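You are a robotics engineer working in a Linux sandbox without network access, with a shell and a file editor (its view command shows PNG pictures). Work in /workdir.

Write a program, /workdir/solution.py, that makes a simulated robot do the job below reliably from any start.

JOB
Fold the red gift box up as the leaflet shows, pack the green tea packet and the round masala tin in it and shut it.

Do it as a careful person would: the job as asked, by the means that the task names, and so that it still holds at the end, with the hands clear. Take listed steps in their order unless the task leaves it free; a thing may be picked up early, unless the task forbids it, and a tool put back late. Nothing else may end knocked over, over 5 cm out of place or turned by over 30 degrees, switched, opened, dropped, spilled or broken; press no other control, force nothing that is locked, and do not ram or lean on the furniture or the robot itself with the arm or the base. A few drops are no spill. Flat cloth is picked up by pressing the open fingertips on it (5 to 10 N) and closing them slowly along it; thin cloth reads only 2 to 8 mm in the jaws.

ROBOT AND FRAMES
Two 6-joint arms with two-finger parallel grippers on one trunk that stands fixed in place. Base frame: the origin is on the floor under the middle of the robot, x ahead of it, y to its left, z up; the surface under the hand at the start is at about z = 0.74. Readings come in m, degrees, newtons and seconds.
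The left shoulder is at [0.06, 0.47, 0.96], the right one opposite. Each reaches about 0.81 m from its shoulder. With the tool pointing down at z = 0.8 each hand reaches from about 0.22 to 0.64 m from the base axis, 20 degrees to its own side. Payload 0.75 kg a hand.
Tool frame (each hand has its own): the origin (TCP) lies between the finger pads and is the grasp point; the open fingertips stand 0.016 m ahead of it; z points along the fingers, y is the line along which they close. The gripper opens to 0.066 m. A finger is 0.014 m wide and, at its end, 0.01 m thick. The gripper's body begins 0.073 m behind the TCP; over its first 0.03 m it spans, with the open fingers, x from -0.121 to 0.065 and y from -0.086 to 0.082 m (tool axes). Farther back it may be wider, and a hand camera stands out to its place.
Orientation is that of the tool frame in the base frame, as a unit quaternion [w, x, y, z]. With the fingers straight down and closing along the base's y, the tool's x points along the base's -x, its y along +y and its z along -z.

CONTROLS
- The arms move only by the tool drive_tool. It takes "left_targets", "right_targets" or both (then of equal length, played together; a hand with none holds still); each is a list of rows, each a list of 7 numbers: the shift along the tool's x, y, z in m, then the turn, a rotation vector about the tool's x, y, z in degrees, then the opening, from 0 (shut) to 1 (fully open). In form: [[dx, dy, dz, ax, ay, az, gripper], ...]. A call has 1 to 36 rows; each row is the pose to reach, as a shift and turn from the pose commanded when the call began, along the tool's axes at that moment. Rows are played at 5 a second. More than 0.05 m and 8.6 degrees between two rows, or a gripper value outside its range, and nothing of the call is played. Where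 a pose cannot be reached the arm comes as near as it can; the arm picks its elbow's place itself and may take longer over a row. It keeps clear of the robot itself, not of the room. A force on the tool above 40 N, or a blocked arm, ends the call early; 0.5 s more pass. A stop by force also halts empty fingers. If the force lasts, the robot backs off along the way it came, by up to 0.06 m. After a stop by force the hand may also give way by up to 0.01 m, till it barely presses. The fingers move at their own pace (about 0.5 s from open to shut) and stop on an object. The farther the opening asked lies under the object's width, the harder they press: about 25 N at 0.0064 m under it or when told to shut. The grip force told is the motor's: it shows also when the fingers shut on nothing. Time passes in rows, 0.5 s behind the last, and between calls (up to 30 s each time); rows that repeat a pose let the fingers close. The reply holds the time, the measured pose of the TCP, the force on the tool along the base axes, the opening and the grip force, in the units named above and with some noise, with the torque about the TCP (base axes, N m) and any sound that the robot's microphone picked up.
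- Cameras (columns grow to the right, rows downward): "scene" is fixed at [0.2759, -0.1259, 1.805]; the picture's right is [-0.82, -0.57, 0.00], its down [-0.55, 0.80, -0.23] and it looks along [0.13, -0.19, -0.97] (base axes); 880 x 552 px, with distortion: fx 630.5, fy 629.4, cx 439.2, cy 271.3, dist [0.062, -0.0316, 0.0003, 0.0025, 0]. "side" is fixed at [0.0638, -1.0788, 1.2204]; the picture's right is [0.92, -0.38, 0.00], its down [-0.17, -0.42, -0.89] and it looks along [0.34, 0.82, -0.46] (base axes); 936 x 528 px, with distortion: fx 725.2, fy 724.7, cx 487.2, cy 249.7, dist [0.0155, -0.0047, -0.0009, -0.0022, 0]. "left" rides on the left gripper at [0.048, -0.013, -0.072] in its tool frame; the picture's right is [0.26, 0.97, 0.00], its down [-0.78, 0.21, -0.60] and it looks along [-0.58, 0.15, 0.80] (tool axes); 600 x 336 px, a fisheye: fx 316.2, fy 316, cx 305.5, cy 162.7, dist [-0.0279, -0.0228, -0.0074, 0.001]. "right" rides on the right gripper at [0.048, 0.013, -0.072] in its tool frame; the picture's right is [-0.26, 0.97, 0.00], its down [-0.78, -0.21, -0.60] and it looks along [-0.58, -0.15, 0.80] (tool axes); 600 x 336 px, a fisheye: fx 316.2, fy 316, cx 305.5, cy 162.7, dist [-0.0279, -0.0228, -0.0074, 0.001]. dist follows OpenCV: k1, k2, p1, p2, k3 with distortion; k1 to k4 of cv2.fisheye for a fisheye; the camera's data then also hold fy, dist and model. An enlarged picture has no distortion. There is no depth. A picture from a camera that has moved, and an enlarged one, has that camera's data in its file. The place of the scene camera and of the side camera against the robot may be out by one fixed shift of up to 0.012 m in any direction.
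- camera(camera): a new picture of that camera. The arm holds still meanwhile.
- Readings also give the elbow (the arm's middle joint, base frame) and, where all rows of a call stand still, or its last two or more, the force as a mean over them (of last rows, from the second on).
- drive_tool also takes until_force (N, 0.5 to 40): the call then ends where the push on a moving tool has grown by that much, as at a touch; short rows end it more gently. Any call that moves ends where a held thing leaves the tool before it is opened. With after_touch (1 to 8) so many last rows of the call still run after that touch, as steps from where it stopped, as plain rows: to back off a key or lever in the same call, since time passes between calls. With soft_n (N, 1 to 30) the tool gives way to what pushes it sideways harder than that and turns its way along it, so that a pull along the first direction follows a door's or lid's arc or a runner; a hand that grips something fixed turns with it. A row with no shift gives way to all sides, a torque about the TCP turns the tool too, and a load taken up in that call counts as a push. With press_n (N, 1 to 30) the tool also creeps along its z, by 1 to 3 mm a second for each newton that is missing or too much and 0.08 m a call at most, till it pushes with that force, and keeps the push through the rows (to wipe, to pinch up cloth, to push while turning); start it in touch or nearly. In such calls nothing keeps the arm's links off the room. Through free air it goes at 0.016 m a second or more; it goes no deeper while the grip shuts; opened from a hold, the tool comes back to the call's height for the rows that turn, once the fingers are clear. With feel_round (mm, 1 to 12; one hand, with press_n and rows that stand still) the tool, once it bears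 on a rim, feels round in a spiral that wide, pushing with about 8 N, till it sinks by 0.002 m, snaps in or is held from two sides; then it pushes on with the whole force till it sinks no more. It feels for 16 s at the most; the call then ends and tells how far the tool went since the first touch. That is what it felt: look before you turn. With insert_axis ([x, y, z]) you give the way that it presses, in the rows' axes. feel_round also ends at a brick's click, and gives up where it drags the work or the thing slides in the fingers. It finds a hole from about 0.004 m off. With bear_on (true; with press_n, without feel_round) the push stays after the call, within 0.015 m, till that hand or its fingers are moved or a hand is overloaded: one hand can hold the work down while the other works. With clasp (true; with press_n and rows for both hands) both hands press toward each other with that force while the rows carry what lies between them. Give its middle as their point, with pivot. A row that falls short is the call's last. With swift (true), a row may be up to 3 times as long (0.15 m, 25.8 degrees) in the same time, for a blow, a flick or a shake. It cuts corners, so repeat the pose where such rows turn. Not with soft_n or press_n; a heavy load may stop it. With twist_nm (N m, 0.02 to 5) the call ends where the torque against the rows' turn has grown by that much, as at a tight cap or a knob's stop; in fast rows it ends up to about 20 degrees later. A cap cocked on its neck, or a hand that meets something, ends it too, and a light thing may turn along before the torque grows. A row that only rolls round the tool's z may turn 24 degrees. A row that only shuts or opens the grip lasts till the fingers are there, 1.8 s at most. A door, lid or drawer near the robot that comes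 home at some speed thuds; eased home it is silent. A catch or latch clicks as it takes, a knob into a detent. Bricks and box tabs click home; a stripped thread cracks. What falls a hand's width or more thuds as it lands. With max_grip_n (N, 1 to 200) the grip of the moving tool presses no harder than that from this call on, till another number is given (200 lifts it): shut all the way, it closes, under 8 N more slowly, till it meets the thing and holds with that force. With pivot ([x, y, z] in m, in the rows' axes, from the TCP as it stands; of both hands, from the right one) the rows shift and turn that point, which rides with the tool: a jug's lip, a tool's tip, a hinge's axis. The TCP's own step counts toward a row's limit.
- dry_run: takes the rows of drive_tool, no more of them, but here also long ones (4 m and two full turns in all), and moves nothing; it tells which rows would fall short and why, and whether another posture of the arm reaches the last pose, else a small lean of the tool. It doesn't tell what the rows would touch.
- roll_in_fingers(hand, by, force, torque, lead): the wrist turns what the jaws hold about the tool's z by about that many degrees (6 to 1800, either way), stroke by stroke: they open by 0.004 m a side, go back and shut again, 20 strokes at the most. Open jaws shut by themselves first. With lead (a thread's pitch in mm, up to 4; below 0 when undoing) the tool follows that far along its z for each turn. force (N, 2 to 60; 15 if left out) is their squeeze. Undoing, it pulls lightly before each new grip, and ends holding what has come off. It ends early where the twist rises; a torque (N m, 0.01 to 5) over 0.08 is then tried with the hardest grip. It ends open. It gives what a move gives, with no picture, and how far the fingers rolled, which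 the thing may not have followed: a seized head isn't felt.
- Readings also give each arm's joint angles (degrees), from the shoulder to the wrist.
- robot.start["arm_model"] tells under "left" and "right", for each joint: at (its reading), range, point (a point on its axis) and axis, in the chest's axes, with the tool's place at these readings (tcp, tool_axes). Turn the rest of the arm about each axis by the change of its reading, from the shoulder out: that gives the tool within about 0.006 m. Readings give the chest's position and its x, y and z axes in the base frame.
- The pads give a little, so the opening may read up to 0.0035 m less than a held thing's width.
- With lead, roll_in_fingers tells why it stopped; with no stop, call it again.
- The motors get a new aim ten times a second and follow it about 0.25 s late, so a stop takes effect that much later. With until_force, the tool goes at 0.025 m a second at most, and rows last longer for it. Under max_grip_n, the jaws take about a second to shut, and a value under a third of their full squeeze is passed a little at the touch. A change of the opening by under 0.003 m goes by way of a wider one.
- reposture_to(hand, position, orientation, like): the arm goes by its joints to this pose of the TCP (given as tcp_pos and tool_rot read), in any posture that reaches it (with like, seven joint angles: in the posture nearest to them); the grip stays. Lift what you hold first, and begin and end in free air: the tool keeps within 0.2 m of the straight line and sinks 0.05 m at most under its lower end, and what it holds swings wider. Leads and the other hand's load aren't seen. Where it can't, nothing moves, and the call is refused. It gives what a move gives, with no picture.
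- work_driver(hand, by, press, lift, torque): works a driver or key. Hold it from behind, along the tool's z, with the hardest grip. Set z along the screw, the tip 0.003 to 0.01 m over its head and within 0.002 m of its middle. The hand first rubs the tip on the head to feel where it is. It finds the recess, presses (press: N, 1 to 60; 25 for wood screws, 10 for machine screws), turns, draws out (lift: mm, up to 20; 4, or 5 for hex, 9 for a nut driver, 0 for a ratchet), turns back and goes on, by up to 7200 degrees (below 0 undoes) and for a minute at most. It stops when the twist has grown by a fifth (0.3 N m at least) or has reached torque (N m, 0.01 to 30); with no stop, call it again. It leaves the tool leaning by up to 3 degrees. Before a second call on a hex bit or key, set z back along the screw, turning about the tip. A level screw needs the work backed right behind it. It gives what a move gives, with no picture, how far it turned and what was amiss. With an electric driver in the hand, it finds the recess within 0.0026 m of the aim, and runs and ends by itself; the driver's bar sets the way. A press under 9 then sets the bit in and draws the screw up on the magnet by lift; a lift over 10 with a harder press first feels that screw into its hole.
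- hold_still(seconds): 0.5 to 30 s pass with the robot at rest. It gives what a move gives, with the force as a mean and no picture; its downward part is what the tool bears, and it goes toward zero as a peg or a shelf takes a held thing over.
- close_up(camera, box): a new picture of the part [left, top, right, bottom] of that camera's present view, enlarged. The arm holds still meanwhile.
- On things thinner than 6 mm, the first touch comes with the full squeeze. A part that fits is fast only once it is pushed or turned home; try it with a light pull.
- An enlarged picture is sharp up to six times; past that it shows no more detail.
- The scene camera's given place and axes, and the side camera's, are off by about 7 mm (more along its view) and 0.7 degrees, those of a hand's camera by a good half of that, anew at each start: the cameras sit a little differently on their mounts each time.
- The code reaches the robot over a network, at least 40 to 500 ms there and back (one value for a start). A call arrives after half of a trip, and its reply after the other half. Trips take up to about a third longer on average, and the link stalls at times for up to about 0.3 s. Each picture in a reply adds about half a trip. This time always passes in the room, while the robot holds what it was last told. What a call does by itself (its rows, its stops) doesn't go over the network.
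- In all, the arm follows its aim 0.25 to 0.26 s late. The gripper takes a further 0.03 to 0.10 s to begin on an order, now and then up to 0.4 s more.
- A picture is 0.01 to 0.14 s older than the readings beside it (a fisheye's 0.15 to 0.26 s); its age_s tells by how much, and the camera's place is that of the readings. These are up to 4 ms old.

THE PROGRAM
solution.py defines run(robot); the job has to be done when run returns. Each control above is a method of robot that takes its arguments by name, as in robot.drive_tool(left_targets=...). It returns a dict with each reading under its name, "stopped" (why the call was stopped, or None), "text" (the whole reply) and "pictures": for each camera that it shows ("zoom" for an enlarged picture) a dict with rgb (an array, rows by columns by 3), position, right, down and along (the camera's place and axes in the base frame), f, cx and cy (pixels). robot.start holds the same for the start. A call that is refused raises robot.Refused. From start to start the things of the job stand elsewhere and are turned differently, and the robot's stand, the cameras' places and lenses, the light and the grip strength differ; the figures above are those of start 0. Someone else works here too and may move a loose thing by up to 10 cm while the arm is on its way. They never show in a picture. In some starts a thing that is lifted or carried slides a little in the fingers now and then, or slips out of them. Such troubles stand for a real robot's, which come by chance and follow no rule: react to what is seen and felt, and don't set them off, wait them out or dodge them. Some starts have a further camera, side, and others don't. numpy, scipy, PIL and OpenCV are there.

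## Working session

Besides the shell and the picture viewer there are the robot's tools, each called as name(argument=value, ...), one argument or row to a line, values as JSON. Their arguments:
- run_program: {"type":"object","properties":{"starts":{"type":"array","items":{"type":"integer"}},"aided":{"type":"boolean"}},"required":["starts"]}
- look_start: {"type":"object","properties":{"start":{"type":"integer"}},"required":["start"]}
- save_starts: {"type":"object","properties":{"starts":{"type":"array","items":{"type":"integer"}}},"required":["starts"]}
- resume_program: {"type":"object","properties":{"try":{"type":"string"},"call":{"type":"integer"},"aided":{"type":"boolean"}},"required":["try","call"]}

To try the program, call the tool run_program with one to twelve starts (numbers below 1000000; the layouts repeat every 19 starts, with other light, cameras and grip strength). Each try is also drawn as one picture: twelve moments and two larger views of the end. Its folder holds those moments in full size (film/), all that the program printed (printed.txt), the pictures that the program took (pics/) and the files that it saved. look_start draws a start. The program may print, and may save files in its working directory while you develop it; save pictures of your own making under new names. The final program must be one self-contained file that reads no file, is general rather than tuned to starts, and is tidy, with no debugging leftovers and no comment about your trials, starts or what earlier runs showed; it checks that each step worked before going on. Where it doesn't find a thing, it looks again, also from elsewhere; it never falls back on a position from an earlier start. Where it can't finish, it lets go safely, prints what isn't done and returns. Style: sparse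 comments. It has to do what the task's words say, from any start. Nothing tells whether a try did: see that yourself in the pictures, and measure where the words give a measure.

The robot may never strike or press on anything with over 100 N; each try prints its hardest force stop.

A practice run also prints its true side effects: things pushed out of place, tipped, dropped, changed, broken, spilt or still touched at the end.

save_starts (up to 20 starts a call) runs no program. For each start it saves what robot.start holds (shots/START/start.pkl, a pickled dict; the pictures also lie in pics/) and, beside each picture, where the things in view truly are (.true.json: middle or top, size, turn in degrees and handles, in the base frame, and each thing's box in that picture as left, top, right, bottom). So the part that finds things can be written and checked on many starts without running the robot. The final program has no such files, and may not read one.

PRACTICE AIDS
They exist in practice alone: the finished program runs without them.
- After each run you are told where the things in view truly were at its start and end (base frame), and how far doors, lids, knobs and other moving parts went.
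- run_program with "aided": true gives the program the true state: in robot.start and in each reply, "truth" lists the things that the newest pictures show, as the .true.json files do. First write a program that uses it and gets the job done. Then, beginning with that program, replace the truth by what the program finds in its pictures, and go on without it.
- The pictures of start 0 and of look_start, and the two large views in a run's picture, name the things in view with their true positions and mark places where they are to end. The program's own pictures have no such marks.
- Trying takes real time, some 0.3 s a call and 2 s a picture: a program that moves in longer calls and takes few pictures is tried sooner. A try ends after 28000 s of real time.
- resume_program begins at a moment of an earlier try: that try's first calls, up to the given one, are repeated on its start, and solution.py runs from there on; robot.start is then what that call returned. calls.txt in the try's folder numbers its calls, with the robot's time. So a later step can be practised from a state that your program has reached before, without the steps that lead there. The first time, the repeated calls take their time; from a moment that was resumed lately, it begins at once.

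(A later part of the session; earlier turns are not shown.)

```bash
cd /workdir; pkill -f mock.py; ls; wc -l src/*.py; nproc
```

```text
a.txt
an1.py
an2.py
an3.py
an4.py
an5.py
b.txt
calib
e1.py
e10.py
e11.py
e12.py
e13.py
e14.py
e15.py
e16.py
e17.py
e18.py
e19.py
e2.py
e20.py
e21.py
e22.py
e23.py
e24.py
e25.py
e26.py
e27.py
e28.py
e29.py
e3.py
e30.py
e31.py
e32.py
e33.py
e34.py
e35.py
e36.py
e37.py
e38.py
e39.py
e4.py
e40.py
e41.py
e42.py
e43.py
e44.py
e5.py
e50.py
e51.py
e52.py
e53.py
e54.py
e55.py
e6.py
e60.py
e61.py
e62.py
e63.py
e64.py
e65.py
e66.py
e7.py
e70.py
e8.py
e9.py
ed.py
fits.pkl
kin.py
lg.sh
lib0.py
lk.py
loc.py
log.txt
mk.sh
mkcal.py
mock.py
mockA.txt
mockB.txt
montage.py
old_find.py
p1.py
p10.py
p11.py
p12.py
p13.py
p2.py
p3.py
p4.py
p5.py
p6.py
p7.py
p8.py
p9.py
pics
rect.py
reg.py
runs
shots
sm.py
solution.py
src
src_bak_0010
src_bak_0055
src_bak_0110
src_bak_0300
src_bak_0325
src_bak_1815
src_bak_1935
src_bak_2000
src_old_dev.py
start0
t1.py
t10.py
t10b.py
t11.py
t12.py
t13.py
t14.py
t15.py
t16.py
t17.py
t18.py
t19.py
t2.py
t20.py
t21.py
t21b.py
t21c.py
t22.py
t23.py
t24.py
t25.py
t26.py
t27.py
t28.py
t3.py
t30.py
t31.py
t32.py
t33.py
t34.py
t35.py
t4.py
t40.py
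t41.py
t42.py
t43.pkl
t43.py
t44.py
t45.py
t46.py
t47.py
t48.py
t49.py
t5.py
t50.py
t51.py
t52.py
t53.py
t54.py
t55.py
t56.py
t57.py
t58.py
t6.py
t7.py
t8.py
t9.py
tal.sh
tea.txt
th.py
v
vis.py
   279 src/a_motion.py
   136 src/b_shapes.py
   337 src/c_vision.py
   352 src/d_paths.py
   237 src/e_room.py
    93 src/f_eyes.py
   352 src/g_worker.py
   528 src/h_job.py
   147 src/z_dev.py
  2461 total
2
```

```bash
cd /workdir; cat src/e_room.py
```

```text
class NoRoom(Trouble):
    pass


class Room:
    """What stands round the robot: the board, the leaflet behind it, the loose things, and the robot's own trunk."""

    def __init__(self, arms):
        self.arms, self.board, self.things = arms, None, {}

    def thing_points(self, without=None):
        points = [to_world(at, np.insert(np.vstack([rim_points(THINGS[name], 25)[:, :2], THINGS[name][::3]] if name == TEA else THINGS[name][::3]), 2, 17, 1))
                  for name, at in self.things.items() if name != without]
        return np.vstack([V(9, 9, 9), *points])

    def off_board(self, points):
        """By how many mm the farthest of the points lies beyond the board's edge."""
        return (np.abs(to_local(self.board, points.reshape(-1, 3))[:, :2]) - (420, 210)).max(-1).reshape(points.shape[:-1]).max(-1)

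    def open_air(self, points, spare=0):
        """Distance in mm from the trunk (less spare), the shoulders and the leaflet."""
        x, y, z = np.moveaxis(points * 1000, -1, 0)
        gap = np.minimum(np.max([x - 172, np.abs(y) - 655, np.abs(z - 813) - 33], 0) - spare, np.maximum(np.hypot(x - 60, np.abs(y) - 470) - 105, np.abs(z - 950) - 130))
        if self.board is not None:
            across = to_local(self.board, points.reshape(-1, 3))[:, 1].reshape(x.shape)
            gap = np.minimum(gap, 222 + 0.5 * (z - 746) - across)
        return np.minimum(gap, 600 - y).min(-1)

    def clearance(self, arm, q, blocks, points):
        """For postures q: the least gap in mm from hand and forearm to the room and to points, and the hand's corners."""
        p, R, joints, _ = arm.links(q)
        hand = p[..., None, :] + corners(blocks) @ np.swapaxes(R, -1, -2) / 1000
        gap = np.minimum(self.open_air(hand), gap_to(blocks, (points - p[..., None, :]) @ R * 1000).min(-1))
        wrist = joints[..., 4, :] - arm.shoulder
        return np.minimum(np.minimum(gap, forearm_gap(joints, points)), 1000 * np.hypot(wrist[..., 0], wrist[..., 1]) - 175), hand

    def margin(self, hand, path, stations, tall=None, points=None, continuous=False):
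        """For each station and each bend of the wrist, how many degrees the path keeps from the arm's limits."""
        arm, keys = self.arms[hand], key_poses(path)
        P, R = to_world(stations, np.array([k[0] for k in keys])), place(stations)[1][..., None, :, :] @ np.array([k[1] for k in keys])
        blocks, low, result = gripper(max(k[2] for k in keys)), [k[0][2] < 7 for k in keys], []
        turns = np.array([k[1].ravel() for k in keys])
        swing = min(1.2 + 1.2 * np.arccos(np.clip(((turns @ turns.T).min() - 1) / 2, -1, 1)), 4.4)
        for flip in (False, True):
            q, room = arm.ik(P, R, flip)
            room = np.degrees(np.minimum(room, 0.7 * (np.abs(q[..., 4]) - 0.15)).min(-1))
            room[np.ptp(q, axis=-2).max(-1) > swing] = -9
            if continuous:
                room[(np.abs(np.diff(q, axis=-3)).max((-1, -2, -3)) > 1)] = -9
            ok = room > 0
            if ok.any():
                gap, outline = self.clearance(arm, q[ok], blocks, self.thing_points() if points is None else points)
                gap = np.minimum(gap, self.open_air(outline, 14))
                if tall is not None:
                    gap = np.minimum(gap, forearm_gap(arm.links(q[ok])[2], to_world(stations[ok], tall)[:, None]))
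                if any(low) and points is None:
                    gap[:, 0] = np.minimum(gap[:, 0], 4 - self.off_board(outline[:, low, 1:16:2].reshape(len(gap), -1, 3)))
                room[ok] = np.minimum(room[ok], (gap.min(-1) - 8) / 1.5)
            result.append(room)
        return np.stack(result, -1)

    def standing(self, stations, angles, overhang):
        """By how many mm the box at these stations keeps clear; its base may jut out over the board's edge by overhang."""
        points = dots(angles)
        outer = points[ConvexHull(points + 0.01 * np.sin(np.arange(points.size)).reshape(-1, 3)).vertices]
        gap = np.minimum(self.open_air(to_world(stations, outer)), overhang - self.off_board(to_world(stations, V((86, 56, 0), (-86, 56, 0), (86, -56, 0), (-86, -56, 0)))))
        ok = gap > 0
        near = cKDTree(points[points[:, 2] < 30, :2]).query(to_local(stations[ok], self.thing_points())[..., :2], distance_upper_bound=60)[0]
        gap[ok] = np.minimum(gap[ok], near.min(-1) - 20)
        return gap

    def route(self, hand, goal, blocks, points):
        """Postures that lead from the arm's aim to goal, clear of points. The wrist flips only between two of them."""
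        arm = self.arms[hand]
        ends = [arm.aim, goal]
        nodes = list(ends)
        for q in ends:
            p, R = arm.fk(q)
            outward = unit((arm.shoulder - p) * (1, 1, 0)) + 0.6 * X
            for shift in (0.05 * Z, 0.12 * Z, 0.22 * Z, -0.1 * R[:, 2], 0.06 * Z + 0.12 * outward, 0.18 * Z + 0.12 * outward):
                nodes += [n for n, room in [arm.ik(p + shift, R, q[4] < 0)] if room > 0.02]
        for x, y, z, tilt in ((0.3, 0.42, 1.0, 0), (0.34, 0.33, 1.1, 40), (0.36, 0.45, 1.05, 40), (0.36, 0.15, 1.12, 45)):
            p = V(x, y * np.sign(arm.shoulder[1]), z)
            R = rot(np.cross(p - arm.shoulder, Z), tilt) @ DOWN
            nodes += [n for n, room in (arm.ik(p, R, flip) for flip in (False, True)) if room > 0.02]

        def gaps(q):
            gap, outline = self.clearance(arm, q, blocks, points)
            return np.minimum(gap, (outline[..., 2].min(-1) - BOARD_Z) * 1000)

        allowed, tips = gaps(np.array(ends)) - 3, arm.fk(np.array(ends))[0]

        def lack(a, b):
            q = np.linspace(a, b, int(length(a, b) / 0.06) + 3)
            if a[4] * b[4] < 0:
                return np.max(45 - gaps(q))
            away = np.linalg.norm(arm.fk(q)[0][:, None] - tips, axis=-1)
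            return np.max(np.minimum((allowed + 250 * away).min(1), 22) - gaps(q))

        def length(a, b):
            return np.abs((a - b) * (2, 2, 2, 1, 1, 1)).max()

        def search(nodes):
            queue, reached = [(0, 0, True, [0])], set()
            while queue:
                cost, worst, checked, trail = heapq.heappop(queue)
                if trail[-1] in reached:
                    continue
                if not checked:
                    short = max(lack(nodes[trail[-2]], nodes[trail[-1]]), 0)
                    heapq.heappush(queue, (cost + 0.7 * short, max(worst, short), True, trail))
                elif trail[-1] == 1:
                    return worst, [nodes[i] for i in trail]
                else:
                    reached.add(trail[-1])
                    for i in set(range(len(nodes))) - reached:
                        heapq.heappush(queue, (cost + 0.1 + length(nodes[trail[-1]], nodes[i]), worst, False, trail + [i]))

        worst, way = search(nodes)
        if worst > 8:
            for q in ends:
                p, R = arm.fk(q)
                near, room = arm.ik(p + np.random.default_rng(0).uniform((-0.18, -0.18, 0), (0.18, 0.18, 0.2), (120, 3)), R, q[4] < 0)
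                nodes += list(near[(room > 0.02) & (gaps(near) > 25)][:12])
            worst, way = search(nodes)
        if worst > 20:
            raise Trouble("the %s hand has no free way" % hand)
        return way


def forearm_gap(joints, points):
    a, d = joints[..., 2:3, :], joints[..., 4:5, :] - joints[..., 2:3, :]
    t = np.clip(((points - a) * d).sum(-1) / (d * d).sum(-1), 0, 1)
    return 1000 * np.linalg.norm(points - a - t[..., None] * d, axis=-1).min(-1) - 30


def turn_between(a, b):
    return (b - a + 180) % 360 - 180


def distance(a, b):
    """Between places of the box, in mm, with a degree counted as 2.5 mm."""
    return np.hypot(1000 * np.linalg.norm((a - b)[..., :2], axis=-1), 2.5 * turn_between(a[..., 2], b[..., 2]))


STATIONS = np.stack(np.meshgrid(np.arange(0.24, 0.6, 0.015), np.arange(-0.5, 0.25, 0.02), np.arange(-180, 180, 7.5)), -1).reshape(-1, 3)


def tall_points(angles):
    points = dots(angles)
    return points[points[:, 2] > 150][::2] if points[:, 2].max() > 160 else None


def team_margin(room, team, stations, angles):
    """A team is a list of (hand, paths); each hand must be able to follow one of its paths."""
    worst, tall = np.full(len(stations), 99.0), tall_points(angles)
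    for hand, paths in team:
        ok = worst > 0
        if ok.any():
            worst[ok] = np.minimum(worst[ok], np.max([room.margin(hand, path, stations[ok], tall).max(-1) for path in paths], 0))
    return worst


def find_slide(room, start, goal, angles):
    """A hand, its hold, the bend of its wrist and a row of stations that take the box to goal; or None."""
    t = np.linspace(0, 1, 17)[:, None]
    turn = turn_between(start[2], goal[2])
    along, across = place(room.board)[1].T[:2]
    bends = ((0, 0), (0, -0.02), (0, -0.04), (0, 0.04), (0.07, 0), (-0.07, 0), (0.07, -0.05), (0.07, 0.04), (0, -0.08))
    ways = np.array([start + np.r_[goal[:2] - start[:2], total] * t + np.minimum(2 * np.sin(np.pi * t), 1) * (a * along + b * across)
                     for total in (turn, turn - 360 * np.sign(turn)) if abs(total) < 250 for a, b in bends])
    clear = room.standing(ways.reshape(-1, 3), angles, 25).reshape(ways.shape[:-1])
    ways, found = ways[(clear > min(clear[0, 0] - 3, 0)).all(-1)], []
    for hand in HANDS if len(ways) else ():
        for k, path in enumerate(handle_paths(angles, to_local(ways[0, 8], room.arms[hand].shoulder)[0])):
            margins = room.margin(hand, path["hold"][-1:], ways, tall_points(angles), continuous=True).min(1)
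            if margins.max() > 1.5:
                margins = np.minimum(margins, room.margin(hand, path["enter"][:1], ways[:, [0, -1]]).min(1) + 1.5)
            for way, flip in np.argwhere(margins > 1.5):
                merit = min(margins[way, flip], 12) - 0.3 * k - 2 * flip - 20 * (hand == "left") - 0.03 * distance(ways[way, 1:], ways[way, :-1]).sum()
                found.append((merit, hand, path, flip, ways[way]))
    return max(found, key=lambda f: f[0])[1:] if found else None


def open_stations(room, at, angles, overhang):
    """Without a handle the box can be slid but not turned."""
    stations = STATIONS if has_handle(angles) else STATIONS[STATIONS[:, 2] == 0] + at * Z
    return stations[room.standing(stations, angles, overhang) > 0]


def good_stations(room, at, angles, teams, near):
    """Stations that suit one of the teams, the best first, as (cost, station, team). Staying put is cheapest."""
    stations = np.vstack([at, open_stations(room, at, angles, -3)])
    cost = 70 + 0.15 * distance(stations, at) + (0 if near is None else 0.8 * distance(stations, V(*near)))
    cost[0] -= 70 if room.standing(at[None], angles, 12)[0] > -15 else -200
    found = []
    for chunk in np.array_split(np.argsort(cost), len(cost) // 400 + 1):
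        if len(found) > 30 and cost[chunk[0]] > min(f[0] for f in found):
            break
        margins = np.array([team_margin(room, team, stations[chunk], angles) for team in teams])
        found += [(cost[i] + 14 * max(9 - m.max(), 0), stations[i], np.minimum(m, 9).argmax()) for i, m in zip(chunk, margins.T) if m.max() > 1.5]
    spread = []
    for entry in sorted(found, key=lambda f: f[0]):
        if len(spread) < 14 and all(distance(entry[1], other[1]) > 18 + 3 * len(spread) for other in spread):
            spread.append(entry)
    return spread


def plan_station(room, at, angles, teams, near=None):
    """A team's index and the next slide toward a good station for it; no slide if the box may stay."""
    goals = good_stations(room, at, angles, teams, near)
    if not goals:
        raise NoRoom("there is no place on the board where the hands reach the box")

    def direct(goals):
        for _, station, team in goals:
            slide = None if distance(station, at) < 1 else find_slide(room, at, station, angles)
            if slide or distance(station, at) < 1:
                return team, slide
        return None

    def by_a_stop():
        stops = open_stations(room, at, angles, 5)
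        legs = np.c_[distance(stops, at), distance(stops, goals[0][1])]
        for stop in stops[np.argsort(legs.sum(1) + 0.3 * legs.max(1))[:2000:50]]:
            slide = find_slide(room, at, stop, angles)
            if slide and any(find_slide(room, stop, goal[1], angles) for goal in goals[:2]):
                return goals[0][2], slide
        return None

    best = sum(goal[0] < goals[0][0] + 90 for goal in goals)
    plan = direct(goals[:best]) or by_a_stop() or direct(goals[best:])
    if not plan:
        raise NoRoom("the box can't be slid to a place where the hands reach it")
    return plan
```

```bash
cd /workdir; cat src/h_job.py
```

```text
WORK = V(0.39, -0.14)
WALL_PLACES = {"front": (0.38, -0.14, -60), "back": (0.35, -0.15, -104)}


def side_options(s, outers, bends, share):
    return [{("outer", s): outer, ("rim", s): share * bend, ("inner", s): (1 - share) * bend} for outer in outers for bend in bends]


def side_paths(s, stage, shape):
    """The path for this stage of a side that has this shape, and those for the stages that can follow at the same place."""
    def shaped(make, name, usual):
        return make(s, *(shape if name == stage else usual))

    ears = {"crease": inner_flap(s).path(), "back": back_ear_path(s), "front": front_ear_path(s)}
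    wall = {"raise": shaped(raise_side_path, "raise", (0, 22)), "break": shaped(break_rim_path, "break", (30, 22)),
            **({"prop": prop_path(s)} if s < 0 else {}), "roll": shaped(roll_side_path, "roll", (39, 56))}
    paths = {**ears, **wall} if s < 0 else ears if stage in ears else wall
    return list(paths.values())[list(paths).index(stage):]


class Job(Worker):
    """Each step tells True if its work is done; else it makes one move toward that and looks at the outcome."""

    def __init__(self, robot):
        super().__init__(robot)
        self.tries = Counter()

    def get_ready(self, hand):
        if hand in self.calibrated:
            return True
        if self.room.board is None:
            view = self.eyes.view("scene", self.eyes.scene)
            self.room.board = find_board(view, red_middle(view))
            for name, arm in self.arm.items():
                self.body.repose(name, arm.aim)
        self.calibrate(hand)

    def clear_place(self):
        for name in THINGS:
            if name not in self.room.things and not self.carrying:
                self.find_thing(name)
        near = [name for name, at in self.room.things.items() if np.linalg.norm(at[:2] - WORK) < 0.225]
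        if not near and not self.carrying:
            return True
        self.set_aside(near[0] if near else None)

    def lift_flap(self, hand, flaps, angle, *outcome):
        flap, = self.reach(hand, Flap.path, [(flap,) for flap in flaps])
        self.expect(*outcome)
        arm, length = self.arm[hand], flap.length
        inset, lean, push = min(9, (66 - length * cosd(angle)) / 2 + 1.5), -2.2 if angle < 7 else -0.6, 19
        self.go(hand, [flap.pose(inset, lean, 66, up=9)], 0.02)
        self.body.settle(hand)
        self.go(hand, [flap.pose(inset, lean, 66, n, up) for n, up in ((0, 2), (push / 3, 0.5), (push, 0), (push, 0))], 0.004)
        # The tool rocks till the pinning finger bears enough of a load that the squeeze can't make slip.
        for k in range(8):
            pinned = k > 0 and (lean > -1 or arm.torque @ place(self.at)[1] @ flap.axis < 0.15)
            if pinned and (arm.force[2] > 18.5 or push >= 30):
                break
            lean, push = lean + 0.25 * (not pinned), min(push + 0.7 * (21.5 - arm.force[2]) * (k > 0), 30)
            self.go(hand, [flap.pose(inset, lean, 66, push)])
        self.go(hand, [flap.pose(inset, lean, 66, push, 0, length * cosd(angle) + inset - 10)] * 4, limit=10)
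        inset = np.clip(1000 * arm.width + 1 - length * cosd(angle), 0, 14)

        a = np.arange(angle, 90)
        x, z = inset + 10 + length * cosd(a), length * sind(a) - 1
        up = z[0] * cosd(lean) - x[0] * sind(lean)
        leans, widths, rows = np.degrees(np.arctan2(z, x) - np.arcsin(up / np.hypot(x, z))), np.sqrt(x * x + z * z - up * up) - 10, []
        # The edge creeps off the fingertip, so the lift is brisk.
        for lean in np.linspace(lean, flap.lean, 8)[1:]:
            width = np.interp(lean, leans, widths)
            rows.append(flap.pose(inset, lean, width, np.interp(lean, (8, 40), (0.9 * push, 14.5)), 0, max(width - 11, 0)))
        self.body.move(turn=8, **{hand: self.world(rows)})
        self.wait(1.5)
        free = [flap.pose(inset, lean, *w) for w in ((width, 5), (width / 2 + 33, 5), (66, 5), (66, 0, 5), (66, 0, 10))]
        self.go(hand, free + [backed(free[-1], 20), backed(free[-1], 40)], limit=200)

    def lift_ear(self, hand, wall, s):
        ear = wall + " ear", s
        self.tries[hand, wall, s] += 1
        self.park(partner(hand))
        self.lift_flap(hand, ear_flaps(wall, s), self.angle(ear), {ear: 30}, between(ear, 0, 60))
        self.look(hand, (90 * s, 70 * END[wall], 15))
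        self.park("left")

    def wall_teams(self, wall, angles):
        """The sides from which the wall can be raised, whether their ears are lifted yet, and the paths that each takes."""
        angle, ears = angles.get(wall, 0), {s: angles.get((wall + " ear", s), 0) for s in ((1, -1) if wall == "front" else (1,))}
        sides = [s for s in ears if ears[s] > max(6, ears.get(-s, 0)) and angle < 20] or list(ears)
        lifted = [angle >= 20 or ears[s] > LIFTED for s in sides]
        return sides, lifted, [[("right", [end_wall_path(wall, s, angle, ears[s] if up else 32)])]
                               + [("right", [flap.path() for flap in ear_flaps(wall, s)])] * (not up) for s, up in zip(sides, lifted)]

    def make_handle(self):
        """Pressing on the flat blank doesn't turn it, so an ear is lifted by which it can be taken to the next work."""
        if has_handle(self.angles):
            return True
        ears, choices = [("front", 1), ("back", 1), ("front", -1)], []
        for hand, (wall, s) in product(HANDS, [(wall, s) for wall, s in ears if self.angle((wall + " ear", s)) > 6] or ears):
            team = [(hand, [flap.path() for flap in ear_flaps(wall, s)]), (hand, ear_grips(wall, s, 30))]
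            for cost, station, _ in good_stations(self.room, self.at, self.angles, [team], None)[:1]:
                cramped = team_margin(self.room, team, station[None], self.angles)[0] < 4
                choices.append((cost + 100 * ((hand == "left") + cramped + self.tries[hand, wall, s] // 3), hand, wall, s, station, team))
        for _, hand, wall, s, station, team in sorted(choices, key=lambda choice: choice[0]):
            lifted = {(wall + " ear", s): 30}
            try:
                plan_station(self.room, station, lifted, self.wall_teams("front", lifted)[2], WALL_PLACES["front"])
            except NoRoom:
                continue
            self.bring([team])
            return self.lift_ear(hand, wall, s)
        raise NoRoom("no ear is in reach")

    def raise_wall(self, wall):
        """A lifted ear serves as the handle."""
        angle = self.angle(wall)
        if angle > 80:
            return True
        sides, lifted, teams = self.wall_teams(wall, self.angles)
        k = self.bring(teams, WALL_PLACES[wall])
        s = sides[k]
        if not lifted[k]:
            return self.lift_ear("right", wall, s)
        ear = wall + " ear", s
        path = self.enter("right", end_wall_path, (wall, s, angle, self.angle(ear)))
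        self.expect({wall: 85, ear: 0}, between(wall, 0, 100, 2), between(ear, -24, 60, 4))
        self.go("right", path["shut"], 0.004)
        self.body.move(turn=5, right=self.world(path["bend"]))
        self.wait(6)
        self.go("right", path["ease"] + path["leave"])
        self.look(focus=(60 * s, 50 * END[wall], 30))

    def bend(self, s):
        return self.angle(("rim", s)) + self.angle(("inner", s))

    def shape(self, s):
        return self.angle(("outer", s)), self.bend(s)

    def to_side(self, s, stage):
        """A place for this stage of a side, and if there is one for the stages that follow it. The left hand holds the box."""
        paths = side_paths(s, stage, self.shape(s))
        near = (0.39, -0.14, 85) if s < 0 else (0.37, -0.14, -98) if stage in ("crease", *END) else (0.42, -0.16, -48)
        team = [("right", [paths[0]]), ("left", holds(-s, self.angles))]
        if self.holding and (self.held_from == s or team_margin(self.room, team[:1], self.at[None], self.angles)[0] < 0.5):
            self.let_go()
            self.look()
        if not self.holding:
            try:
                self.bring([team + [("right", [path]) for path in paths[1:]]], near)
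            except NoRoom:
                self.bring([team], near)
        if stage != "crease":
            self.hold("left", -s)

    def crease_side(self, s):
        bend = self.bend(s)
        if bend > 17:
            return True
        self.let_go()
        self.to_side(s, "crease")
        self.lift_flap("right", [inner_flap(s)], bend, {("rim", s): 2, ("inner", s): 17}, side_options(s, [0], range(0, 49, 3), 0.1))
        self.look(focus=(150 * s, 0, 10))

    def fold_ear(self, wall, s):
        ear = wall + " ear", s
        if self.angle(ear) > 79:
            return True
        self.to_side(s, wall)
        path = self.enter("right", back_ear_path if wall == "back" else front_ear_path, (s, self.angle(ear) - 4), step=0.015)
        self.expect({ear: 87}, between(wall, 68, 100, 2), between(ear, -9, 111))
        self.go("right", path.get("shut", []) + path["bend"], 0.008)
        self.wait(5)
        self.go("right", path["ease"] + path["leave"], 0.015)
        self.look(focus=(70 * s, 0, 30))

    def raise_side(self, s):
        self.to_side(s, "raise")
        bend = self.bend(s)
        path = self.enter("right", raise_side_path, (s, *self.shape(s)))
        self.body.settle("right")
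        self.expect({("outer", s): 42}, side_options(s, range(0, 71, 6), bend + V(-6, 0, 6, 12, 20, 30), 0.1))
        self.go("right", path["raise"], 0.008)
        self.wait(2)
        self.go("right", path["leave"], 0.015)

    def break_rim(self, s):
        self.to_side(s, "break")
        path = self.enter("right", break_rim_path, (s, *self.shape(s)))
        self.body.settle("right")
        self.expect({("outer", s): 47, ("rim", s): 45, ("inner", s): 22}, side_options(s, range(20, 71, 5), range(20, 110, 8), 0.65))
        for leg in ("bend", "raise"):
            self.go("right", path[leg], 0.008)
            self.wait(3)
        self.go("right", path["leave"], 0.012)

    def prop_back(self, s):
        self.to_side(s, "prop")
        path = self.enter("right", prop_path, (s, lid_offset(self.angles, 126)))
        self.expect({"back": 85}, between("back", 70, 96, 2))
        self.go("right", path["push"], 0.003)
        self.go("right", path["leave"])

    def roll_over(self, s):
        self.to_side(s, "roll")
        arm, clicks = self.arm["right"], self.body.clicks
        path, top = self.enter("right", roll_side_path, (s, *self.shape(s))), press_side_path(s)
        self.expect(rolled_side(s), side_options(s, range(36, 77, 8), range(40, 150, 12), 0.42) + side_options(s, [90], [180], 0.5))
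        self.go("right", path["roll"], 0.006)
        self.go("right", path["squeeze"], limit=22)
        # The gripping pads slide down, which drags the inner wall's tabs into their slots.
        height = arm.pose()[0][2]
        for push in range(10, 56, 9):
            self.go("right", pushed(path["squeeze"][-1], push, push), limit=15)
            if arm.force[2] > 27 or arm.pose()[0][2] < height - 0.005:
                break
        self.go("right", pushed(path["squeeze"][-1], push / 2, 0))
        self.go("right", path["leave"], 0.02, 200)
        if self.body.clicks >= clicks + 2:
            self.unsure.clear()
            return
        self.go("right", top["enter"][:1] * 3 + top["enter"][1:], 0.02)
        self.body.settle("right", tol=0.001)
        self.go("right", top["press"], 0.003)
        self.go("right", top["leave"], 0.012)

    def roll_side(self, s):
        outer, bend = self.shape(s)
        if is_rolled(self.angles, s):
            return True
        if outer < 22:
            self.raise_side(s)
        elif self.tries["rim", s] < (bend < 55) + (bend < 75):
            self.break_rim(s)
            self.tries["rim", s] += 1
        else:
            if s < 0 and self.angle("back") < 83:
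                self.prop_back(s)
            self.roll_over(s)
        self.look(focus=(85 * s, 0, 40))

    def grasps(self, name, leans):
        """Per hand that reaches the thing, its best way to pick it up: (hand, turn, lean, flip), the best first."""
        found, points = [], np.vstack([self.box_points()[::2], self.room.thing_points(name)])
        for hand in HANDS:
            ways = [(min(margin, 14) - 0.2 * abs(lean - leans[0]) - 4 * flip + 9 * (hand in self.calibrated), hand, turn, lean, flip)
                    for lean in leans for turn in range(0, 360, 30 if name == TIN else 180)
                    for flip, margin in enumerate(self.room.margin(hand, pick_path(name, turn, lean), self.room.things[name][None], points=points)[0]) if margin > 1]
            found += [max(ways)] if ways else []
        return [way[1:] for way in sorted(found, reverse=True)]

    def has(self, hand, name):
        return abs(1000 * self.arm[hand].width - (54.5 if name == TIN else 50.5)) < 5

    def pick(self, name, hand, turn, lean, flip):
        path, near = pick_path(name, turn, lean), self.room.things[name]
        self.travel_to(hand, path["enter"][0], flip, near)
        self.wait()
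        at, score = find_thing(self.eyes.view(hand), name, near, 42)
        at[2] = near[2] + (at[2] - near[2] + 90) % 180 - 90 if name == TEA else near[2]
        if score < 0.4:
            return self.find_thing(name)
        self.room.things[name] = at
        if distance(at, near) > 20:
            return
        self.go(hand, path["enter"][:2], 0.02, at=at)
        self.body.settle(hand, tol=0.001)
        self.go(hand, path["enter"][2:] * 2, 0.008, at=at)
        self.go(hand, opened(path["enter"][-1], 30, *[0] * 6), limit=16, at=at)
        del self.room.things[name]
        self.carrying[hand] = name, turn, lean
        self.go(hand, path["leave"], 0.015, at=at)
        self.check_load()

    def check_load(self):
        for hand, (name, _, _) in list(self.carrying.items()):
            if not self.has(hand, name):
                del self.carrying[hand]
                raise Trouble("the %s is not in the hand" % name)

    def set_down(self, hand, path, at=None):
        above, near, end = path["enter"]
        self.go(hand, [above, near], 0.012, at=at)
        self.body.settle(hand, tol=0.001)
        self.go(hand, [end, end], 0.005, at=at)
        del self.carrying[hand]
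        self.go(hand, [end] * 4 + path["leave"], 0.012, 200, at)

    def get_at(self, name):
        """Rakes a thing in that lies too far out, or else slides the box away from it."""
        at, points = self.room.things[name], np.vstack([self.box_points()[::2], self.room.thing_points(name)])
        hand = min(HANDS, key=lambda hand: np.linalg.norm((at - self.arm[hand].shoulder)[:2]))
        out = (at - self.arm[hand].shoulder)[:2]
        for aside in (0, 20, -20, 40, -40) if np.linalg.norm(out) > 0.57 else ():
            ground = V(*at[:2], np.degrees(np.arctan2(out[1], out[0])) + aside)
            length = np.clip(1000 * (np.linalg.norm(out) - 0.55) / cosd(aside), 35, 110)
            extent, end = to_local(ground, thing_corners(name, at))[:, 0].max(), to_world(ground, -length * X)
            for path in (rake_path(extent, length, lean) for lean in (30, 40, 50)):
                if self.room.off_board(end) < -28 and self.room.margin(hand, path, ground[None], points=points)[0, 0] > 1:
                    self.travel_to(hand, path["enter"][0], False, ground)
                    self.body.settle(hand, tol=0.0015)
                    self.go(hand, path["enter"] + path["pull"] + path["leave"], 0.008, at=ground)
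                    return self.find_thing(name)
        slide = self.plan([[]], self.at + 0.15 * unit((self.at - at) * (1, 1, 0)))[1]
        if slide is None:
            raise Trouble("no hand reaches the %s" % name)
        self.slide(*slide)

    def free_spot(self, name, hand, turn, lean, flip):
        """The best place on the board for a thing held so, away from the work but in reach for packing, and its merit."""
        grid = np.stack(np.meshgrid(np.arange(-375, 376, 30), np.arange(-165, 166, 33), 0), -1).reshape(-1, 3)
        spots, others = to_world(self.room.board, grid)[:, :2], self.room.thing_points(name)
        points = np.vstack([self.box_points()[::3], others])
        free = np.minimum(cdist(spots, points[:-len(others), :2]).min(1), cdist(spots, others[:, :2]).min(1) + 0.022 * (name == TIN))
        sight = np.linspace(np.insert(spots, 2, BOARD_Z, 1), self.eyes.pose("scene")[0], 40, axis=1)[:, 1:]
        spots = np.array([(*spot, yaw) for spot in spots[(free > 0.072) & (self.room.open_air(sight) > 20)] for yaw in range(0, 360, 30)])
        margin = self.room.margin(hand, pick_path(name, turn, lean), spots, points=points)[:, flip]
        points = np.vstack([others, [(*(WORK + 0.13 * V(cosd(a), sind(a))), z) for a in range(0, 360, 30) for z in (0.8, 0.89, 0.97)]])
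        later = np.max([self.room.margin(hand, pick_path(name, t, LEAN[name]), spots, points=points).max(-1) for t in (0, 180)], 0)
        margin = np.minimum(margin, later)
        merit = np.minimum(margin, 10) + 120 * np.minimum(np.linalg.norm(spots[:, :2] - WORK, axis=1), 0.42) - 99 * (margin < 2)
        return spots[merit.argmax()], merit.max()

    def set_aside(self, name):
        """Lays the thing, or the one in a hand, on a free part of the board."""
        if not self.carrying:
            grasps = self.grasps(name, (15, 0, 30, 40))
            if not grasps:
                return self.get_at(name)
            self.pick(name, *max(grasps, key=lambda grasp: self.free_spot(name, *grasp)[1] + 8 * (grasp is grasps[0])))
        for hand, (name, turn, lean) in list(self.carrying.items()):
            path, flip = pick_path(name, turn, lean), int(self.arm[hand].aim[4] < 0)
            spot, merit = self.free_spot(name, hand, turn, lean, flip)
            if merit < 0:
                raise Trouble("there is no free place for the %s" % name)
            self.travel_to(hand, path["enter"][0], flip, spot)
            self.check_load()
            self.set_down(hand, path, spot)
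            self.room.things[name] = spot
            self.park(hand)
            self.check_things()

    def find_packed(self, name, views, near):
        for view in views:
            view.free[:] = 1
        at, score = max((find_thing(view, name, self.in_world(near), 54, 2) for view in views), key=lambda found: found[1])
        if score > 0.35 and (np.abs(self.in_box(at)[:2]) < (62, 36)).all():
            self.packed[name] = self.in_box(at)
        else:
            self.packed.pop(name, None)

    def pack(self, name):
        if name in self.packed:
            return True
        self.let_go()
        s = -1 if TIN in self.packed and self.packed[TIN][0] < 0 else 1
        middle = berth(name, s)

        def team(hand):
            return [(hand, [path]) for path in [pack_path(name, middle)] + [nudge_path(s, *middle[:2])] * (name == TIN)]

        if self.carrying and team_margin(self.room, team(*self.carrying), self.at[None], self.angles)[0] < 0:
            return self.set_aside(name)
        if not self.carrying:
            if name not in self.room.things:
                self.find_thing(name)
                if (np.abs(self.in_box(self.room.things[name])[:2]) < (62, 36)).all():
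                    self.packed[name] = self.in_box(self.room.things.pop(name))
                    return None
            hands = [grasp[0] for grasp in self.grasps(name, [LEAN[name]])]
            if not hands:
                return self.set_aside(name)
            hand = hands[self.bring([team(hand) for hand in hands])]
            self.park(partner(hand))
            for grasp in self.grasps(name, [LEAN[name]]):
                if grasp[0] == hand:
                    self.pick(name, *grasp)
        for hand in list(self.carrying):
            self.reach(hand, pack_path, [(name, middle)])
            self.check_load()
            at, score = find_thing(self.eyes.view(hand), name, self.in_world(middle), 18, 88)
            slip = (self.in_box(at) - middle)[:2] * (score > 0.4)
            self.set_down(hand, pack_path(name, middle[:2] - slip * (0, 1)))
            self.find_packed(name, self.look(hand, (0, 0, 0)), middle)

    def make_room(self):
        """Pushes the tin to one side of the box, so that the packet can lie beside it."""
        if TEA in self.packed or TIN not in self.packed or abs(self.packed[TIN][0]) > 35:
            return True
        x, y, _ = self.packed[TIN]
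        variant = -1 if x < 0 else 1, x, np.clip(y, -10, 18)
        hand = HANDS[self.bring([[(hand, [nudge_path(*variant)])] for hand in HANDS])]
        self.park(partner(hand))
        path = self.enter(hand, nudge_path, variant)
        self.go(hand, path["push"], 0.004)
        self.go(hand, path["leave"], 0.012)
        self.find_packed(TIN, self.look(hand, (0, 0, 0)), V(40 * variant[0], y, 0))

    def fold_wing(self, s):
        wing = "wing", s
        if self.angle(wing) > 85:
            return True

        def sweep():
            return wing_path(s, lid_offset(self.angles, 112))

        self.let_go()
        hand = HANDS[self.bring([[(hand, [sweep()]), (partner(hand), holds(-s, self.angles))] for hand in HANDS])]
        self.hold(partner(hand), -s)
        path = self.enter(hand, sweep, step=0.015)
        self.expect({wing: 91}, between(wing, -9, 120))
        self.go(hand, path["bend"], 0.008)
        self.wait(5)
        self.go(hand, path["ease"] + path["leave"], 0.012)
        self.let_go()
        self.look(hand, (40 * s, 40, 100))

    def wings_in(self):
        return all(self.fold_wing(s) for s in (-1, 1))

    def lid_paths(self, *makes):
        return [[("right", [make(sign, self.angle("back"), self.angle("lid")) for sign in (1, -1)]) for make in makes]]

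    def on_lid(self, make):
        return self.enter("right", lambda sign: make(sign, self.angle("back"), self.angle("lid"), self.angle("tuck")), (1,), (-1,))

    def fold_tuck(self):
        if self.angle("tuck") > 38:
            return True
        self.park("left")
        self.bring(self.lid_paths(tuck_path, shut_path), (0.41, -0.14, -88))
        if not self.wings_in():
            return None
        path = self.on_lid(tuck_path)
        self.expect({"tuck": 47}, between("tuck", -6, 90))
        self.go("right", path["shut"] + path["bend"])
        self.wait(4)
        self.go("right", path["ease"] + path["leave"])
        self.look(focus=(0, 30, 110))

    def press_lid(self):
        path = self.enter("right", press_lid_path, *product((self.angle("back") + self.angle("lid"),), range(0, 360, 90)))
        self.expect({"lid": 97}, between("lid", 40, 103))
        self.go("right", path["press"], 0.005)
        self.go("right", path["leave"], 0.01)
        self.look(focus=(0, 0, 50))

    def shut_lid(self):
        slope = self.angle("back") + self.angle("lid")
        if slope > 174:
            return True
        if slope > 150:
            return self.press_lid()
        if self.angle("lid") < 20:
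            if not (self.wings_in() and self.fold_tuck()):
                return None
            self.bring(self.lid_paths(shut_path), (0.41, -0.14, -88), 0.5)
        path = self.on_lid(shut_path)
        self.expect({"lid": 97, "tuck": 82}, between("lid", -8, 103), between("tuck", 32, 130, 5))
        self.go("right", path["fold"], 0.005)
        self.body.settle("right", tol=0.0015)
        self.go("right", path["carry"], 0.012)
        self.go("right", path["press"], 0.012)
        self.wait(4)
        self.go("right", path["leave"], 0.01)
        self.look(focus=(0, 0, 50))

    def hands_off(self):
        for hand in sorted(set(HANDS) - set(self.carrying), key=lambda hand: hand in self.holding):
            try:
                self.let_go() if hand in self.holding else self.withdraw(hand)
            except (Trouble, self.robot.Refused):
                self.holding.pop(hand, None)

    def achieve(self, step, *args, moves=10):
        """Repeats a step till its work is done. After trouble the hands let go and the box is looked at anew."""
        lost, reason = False, "it didn't come out right"
        for _ in range(moves):
            try:
                if lost and self.calibrated:
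                    self.look("left" if "right" in self.carrying else "right")
                    self.check_load()
                lost = False
                if step(*args):
                    return
            except (Trouble, self.robot.Refused) as trouble:
                lost, reason = True, str(trouble)
                self.hands_off()
        raise Trouble(reason)

    def steps(self):
        return [
            ("finding the box and the things", self.get_ready, "right"),
            ("clearing a place", self.clear_place),
            ("laying the blank in reach", self.get_ready, "left"),
            ("lifting an ear", self.make_handle),
            ("the front wall", self.raise_wall, "front"),
            ("the back wall", self.raise_wall, "back"),
            *[step for s in (1, -1) for step in (("creasing a side", self.crease_side, s), ("a back ear", self.fold_ear, "back", s), ("a front ear", self.fold_ear, "front", s))],
            ("the left side wall", self.roll_side, -1),
            ("the right side wall", self.roll_side, 1),
            ("packing the tin", self.pack, TIN),
            ("making room for the tea", self.make_room),
            ("packing the tea", self.pack, TEA),
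            ("the left wing", self.fold_wing, -1),
            ("the right wing", self.fold_wing, 1),
            ("the tuck flap", self.fold_tuck),
            ("shutting the lid", self.shut_lid),
        ]

    def finish(self):
        self.hands_off()
        for move in [lambda: self.set_aside(None)] * bool(self.carrying) + [lambda: self.park("left"), lambda: self.park("right")]:
            try:
                move()
            except (Trouble, self.robot.Refused) as trouble:
                print("While clearing away:", trouble)

    def work(self, first=0):
        steps = self.steps()
        for k, (_, step, *args) in list(enumerate(steps))[first:]:
            try:
                self.achieve(step, *args)
            except Trouble as trouble:
                print("Stopped: %s. Not done: %s." % (trouble, ", ".join(dict.fromkeys(step[0] for step in steps[k:]))))
                break
        self.finish()
```

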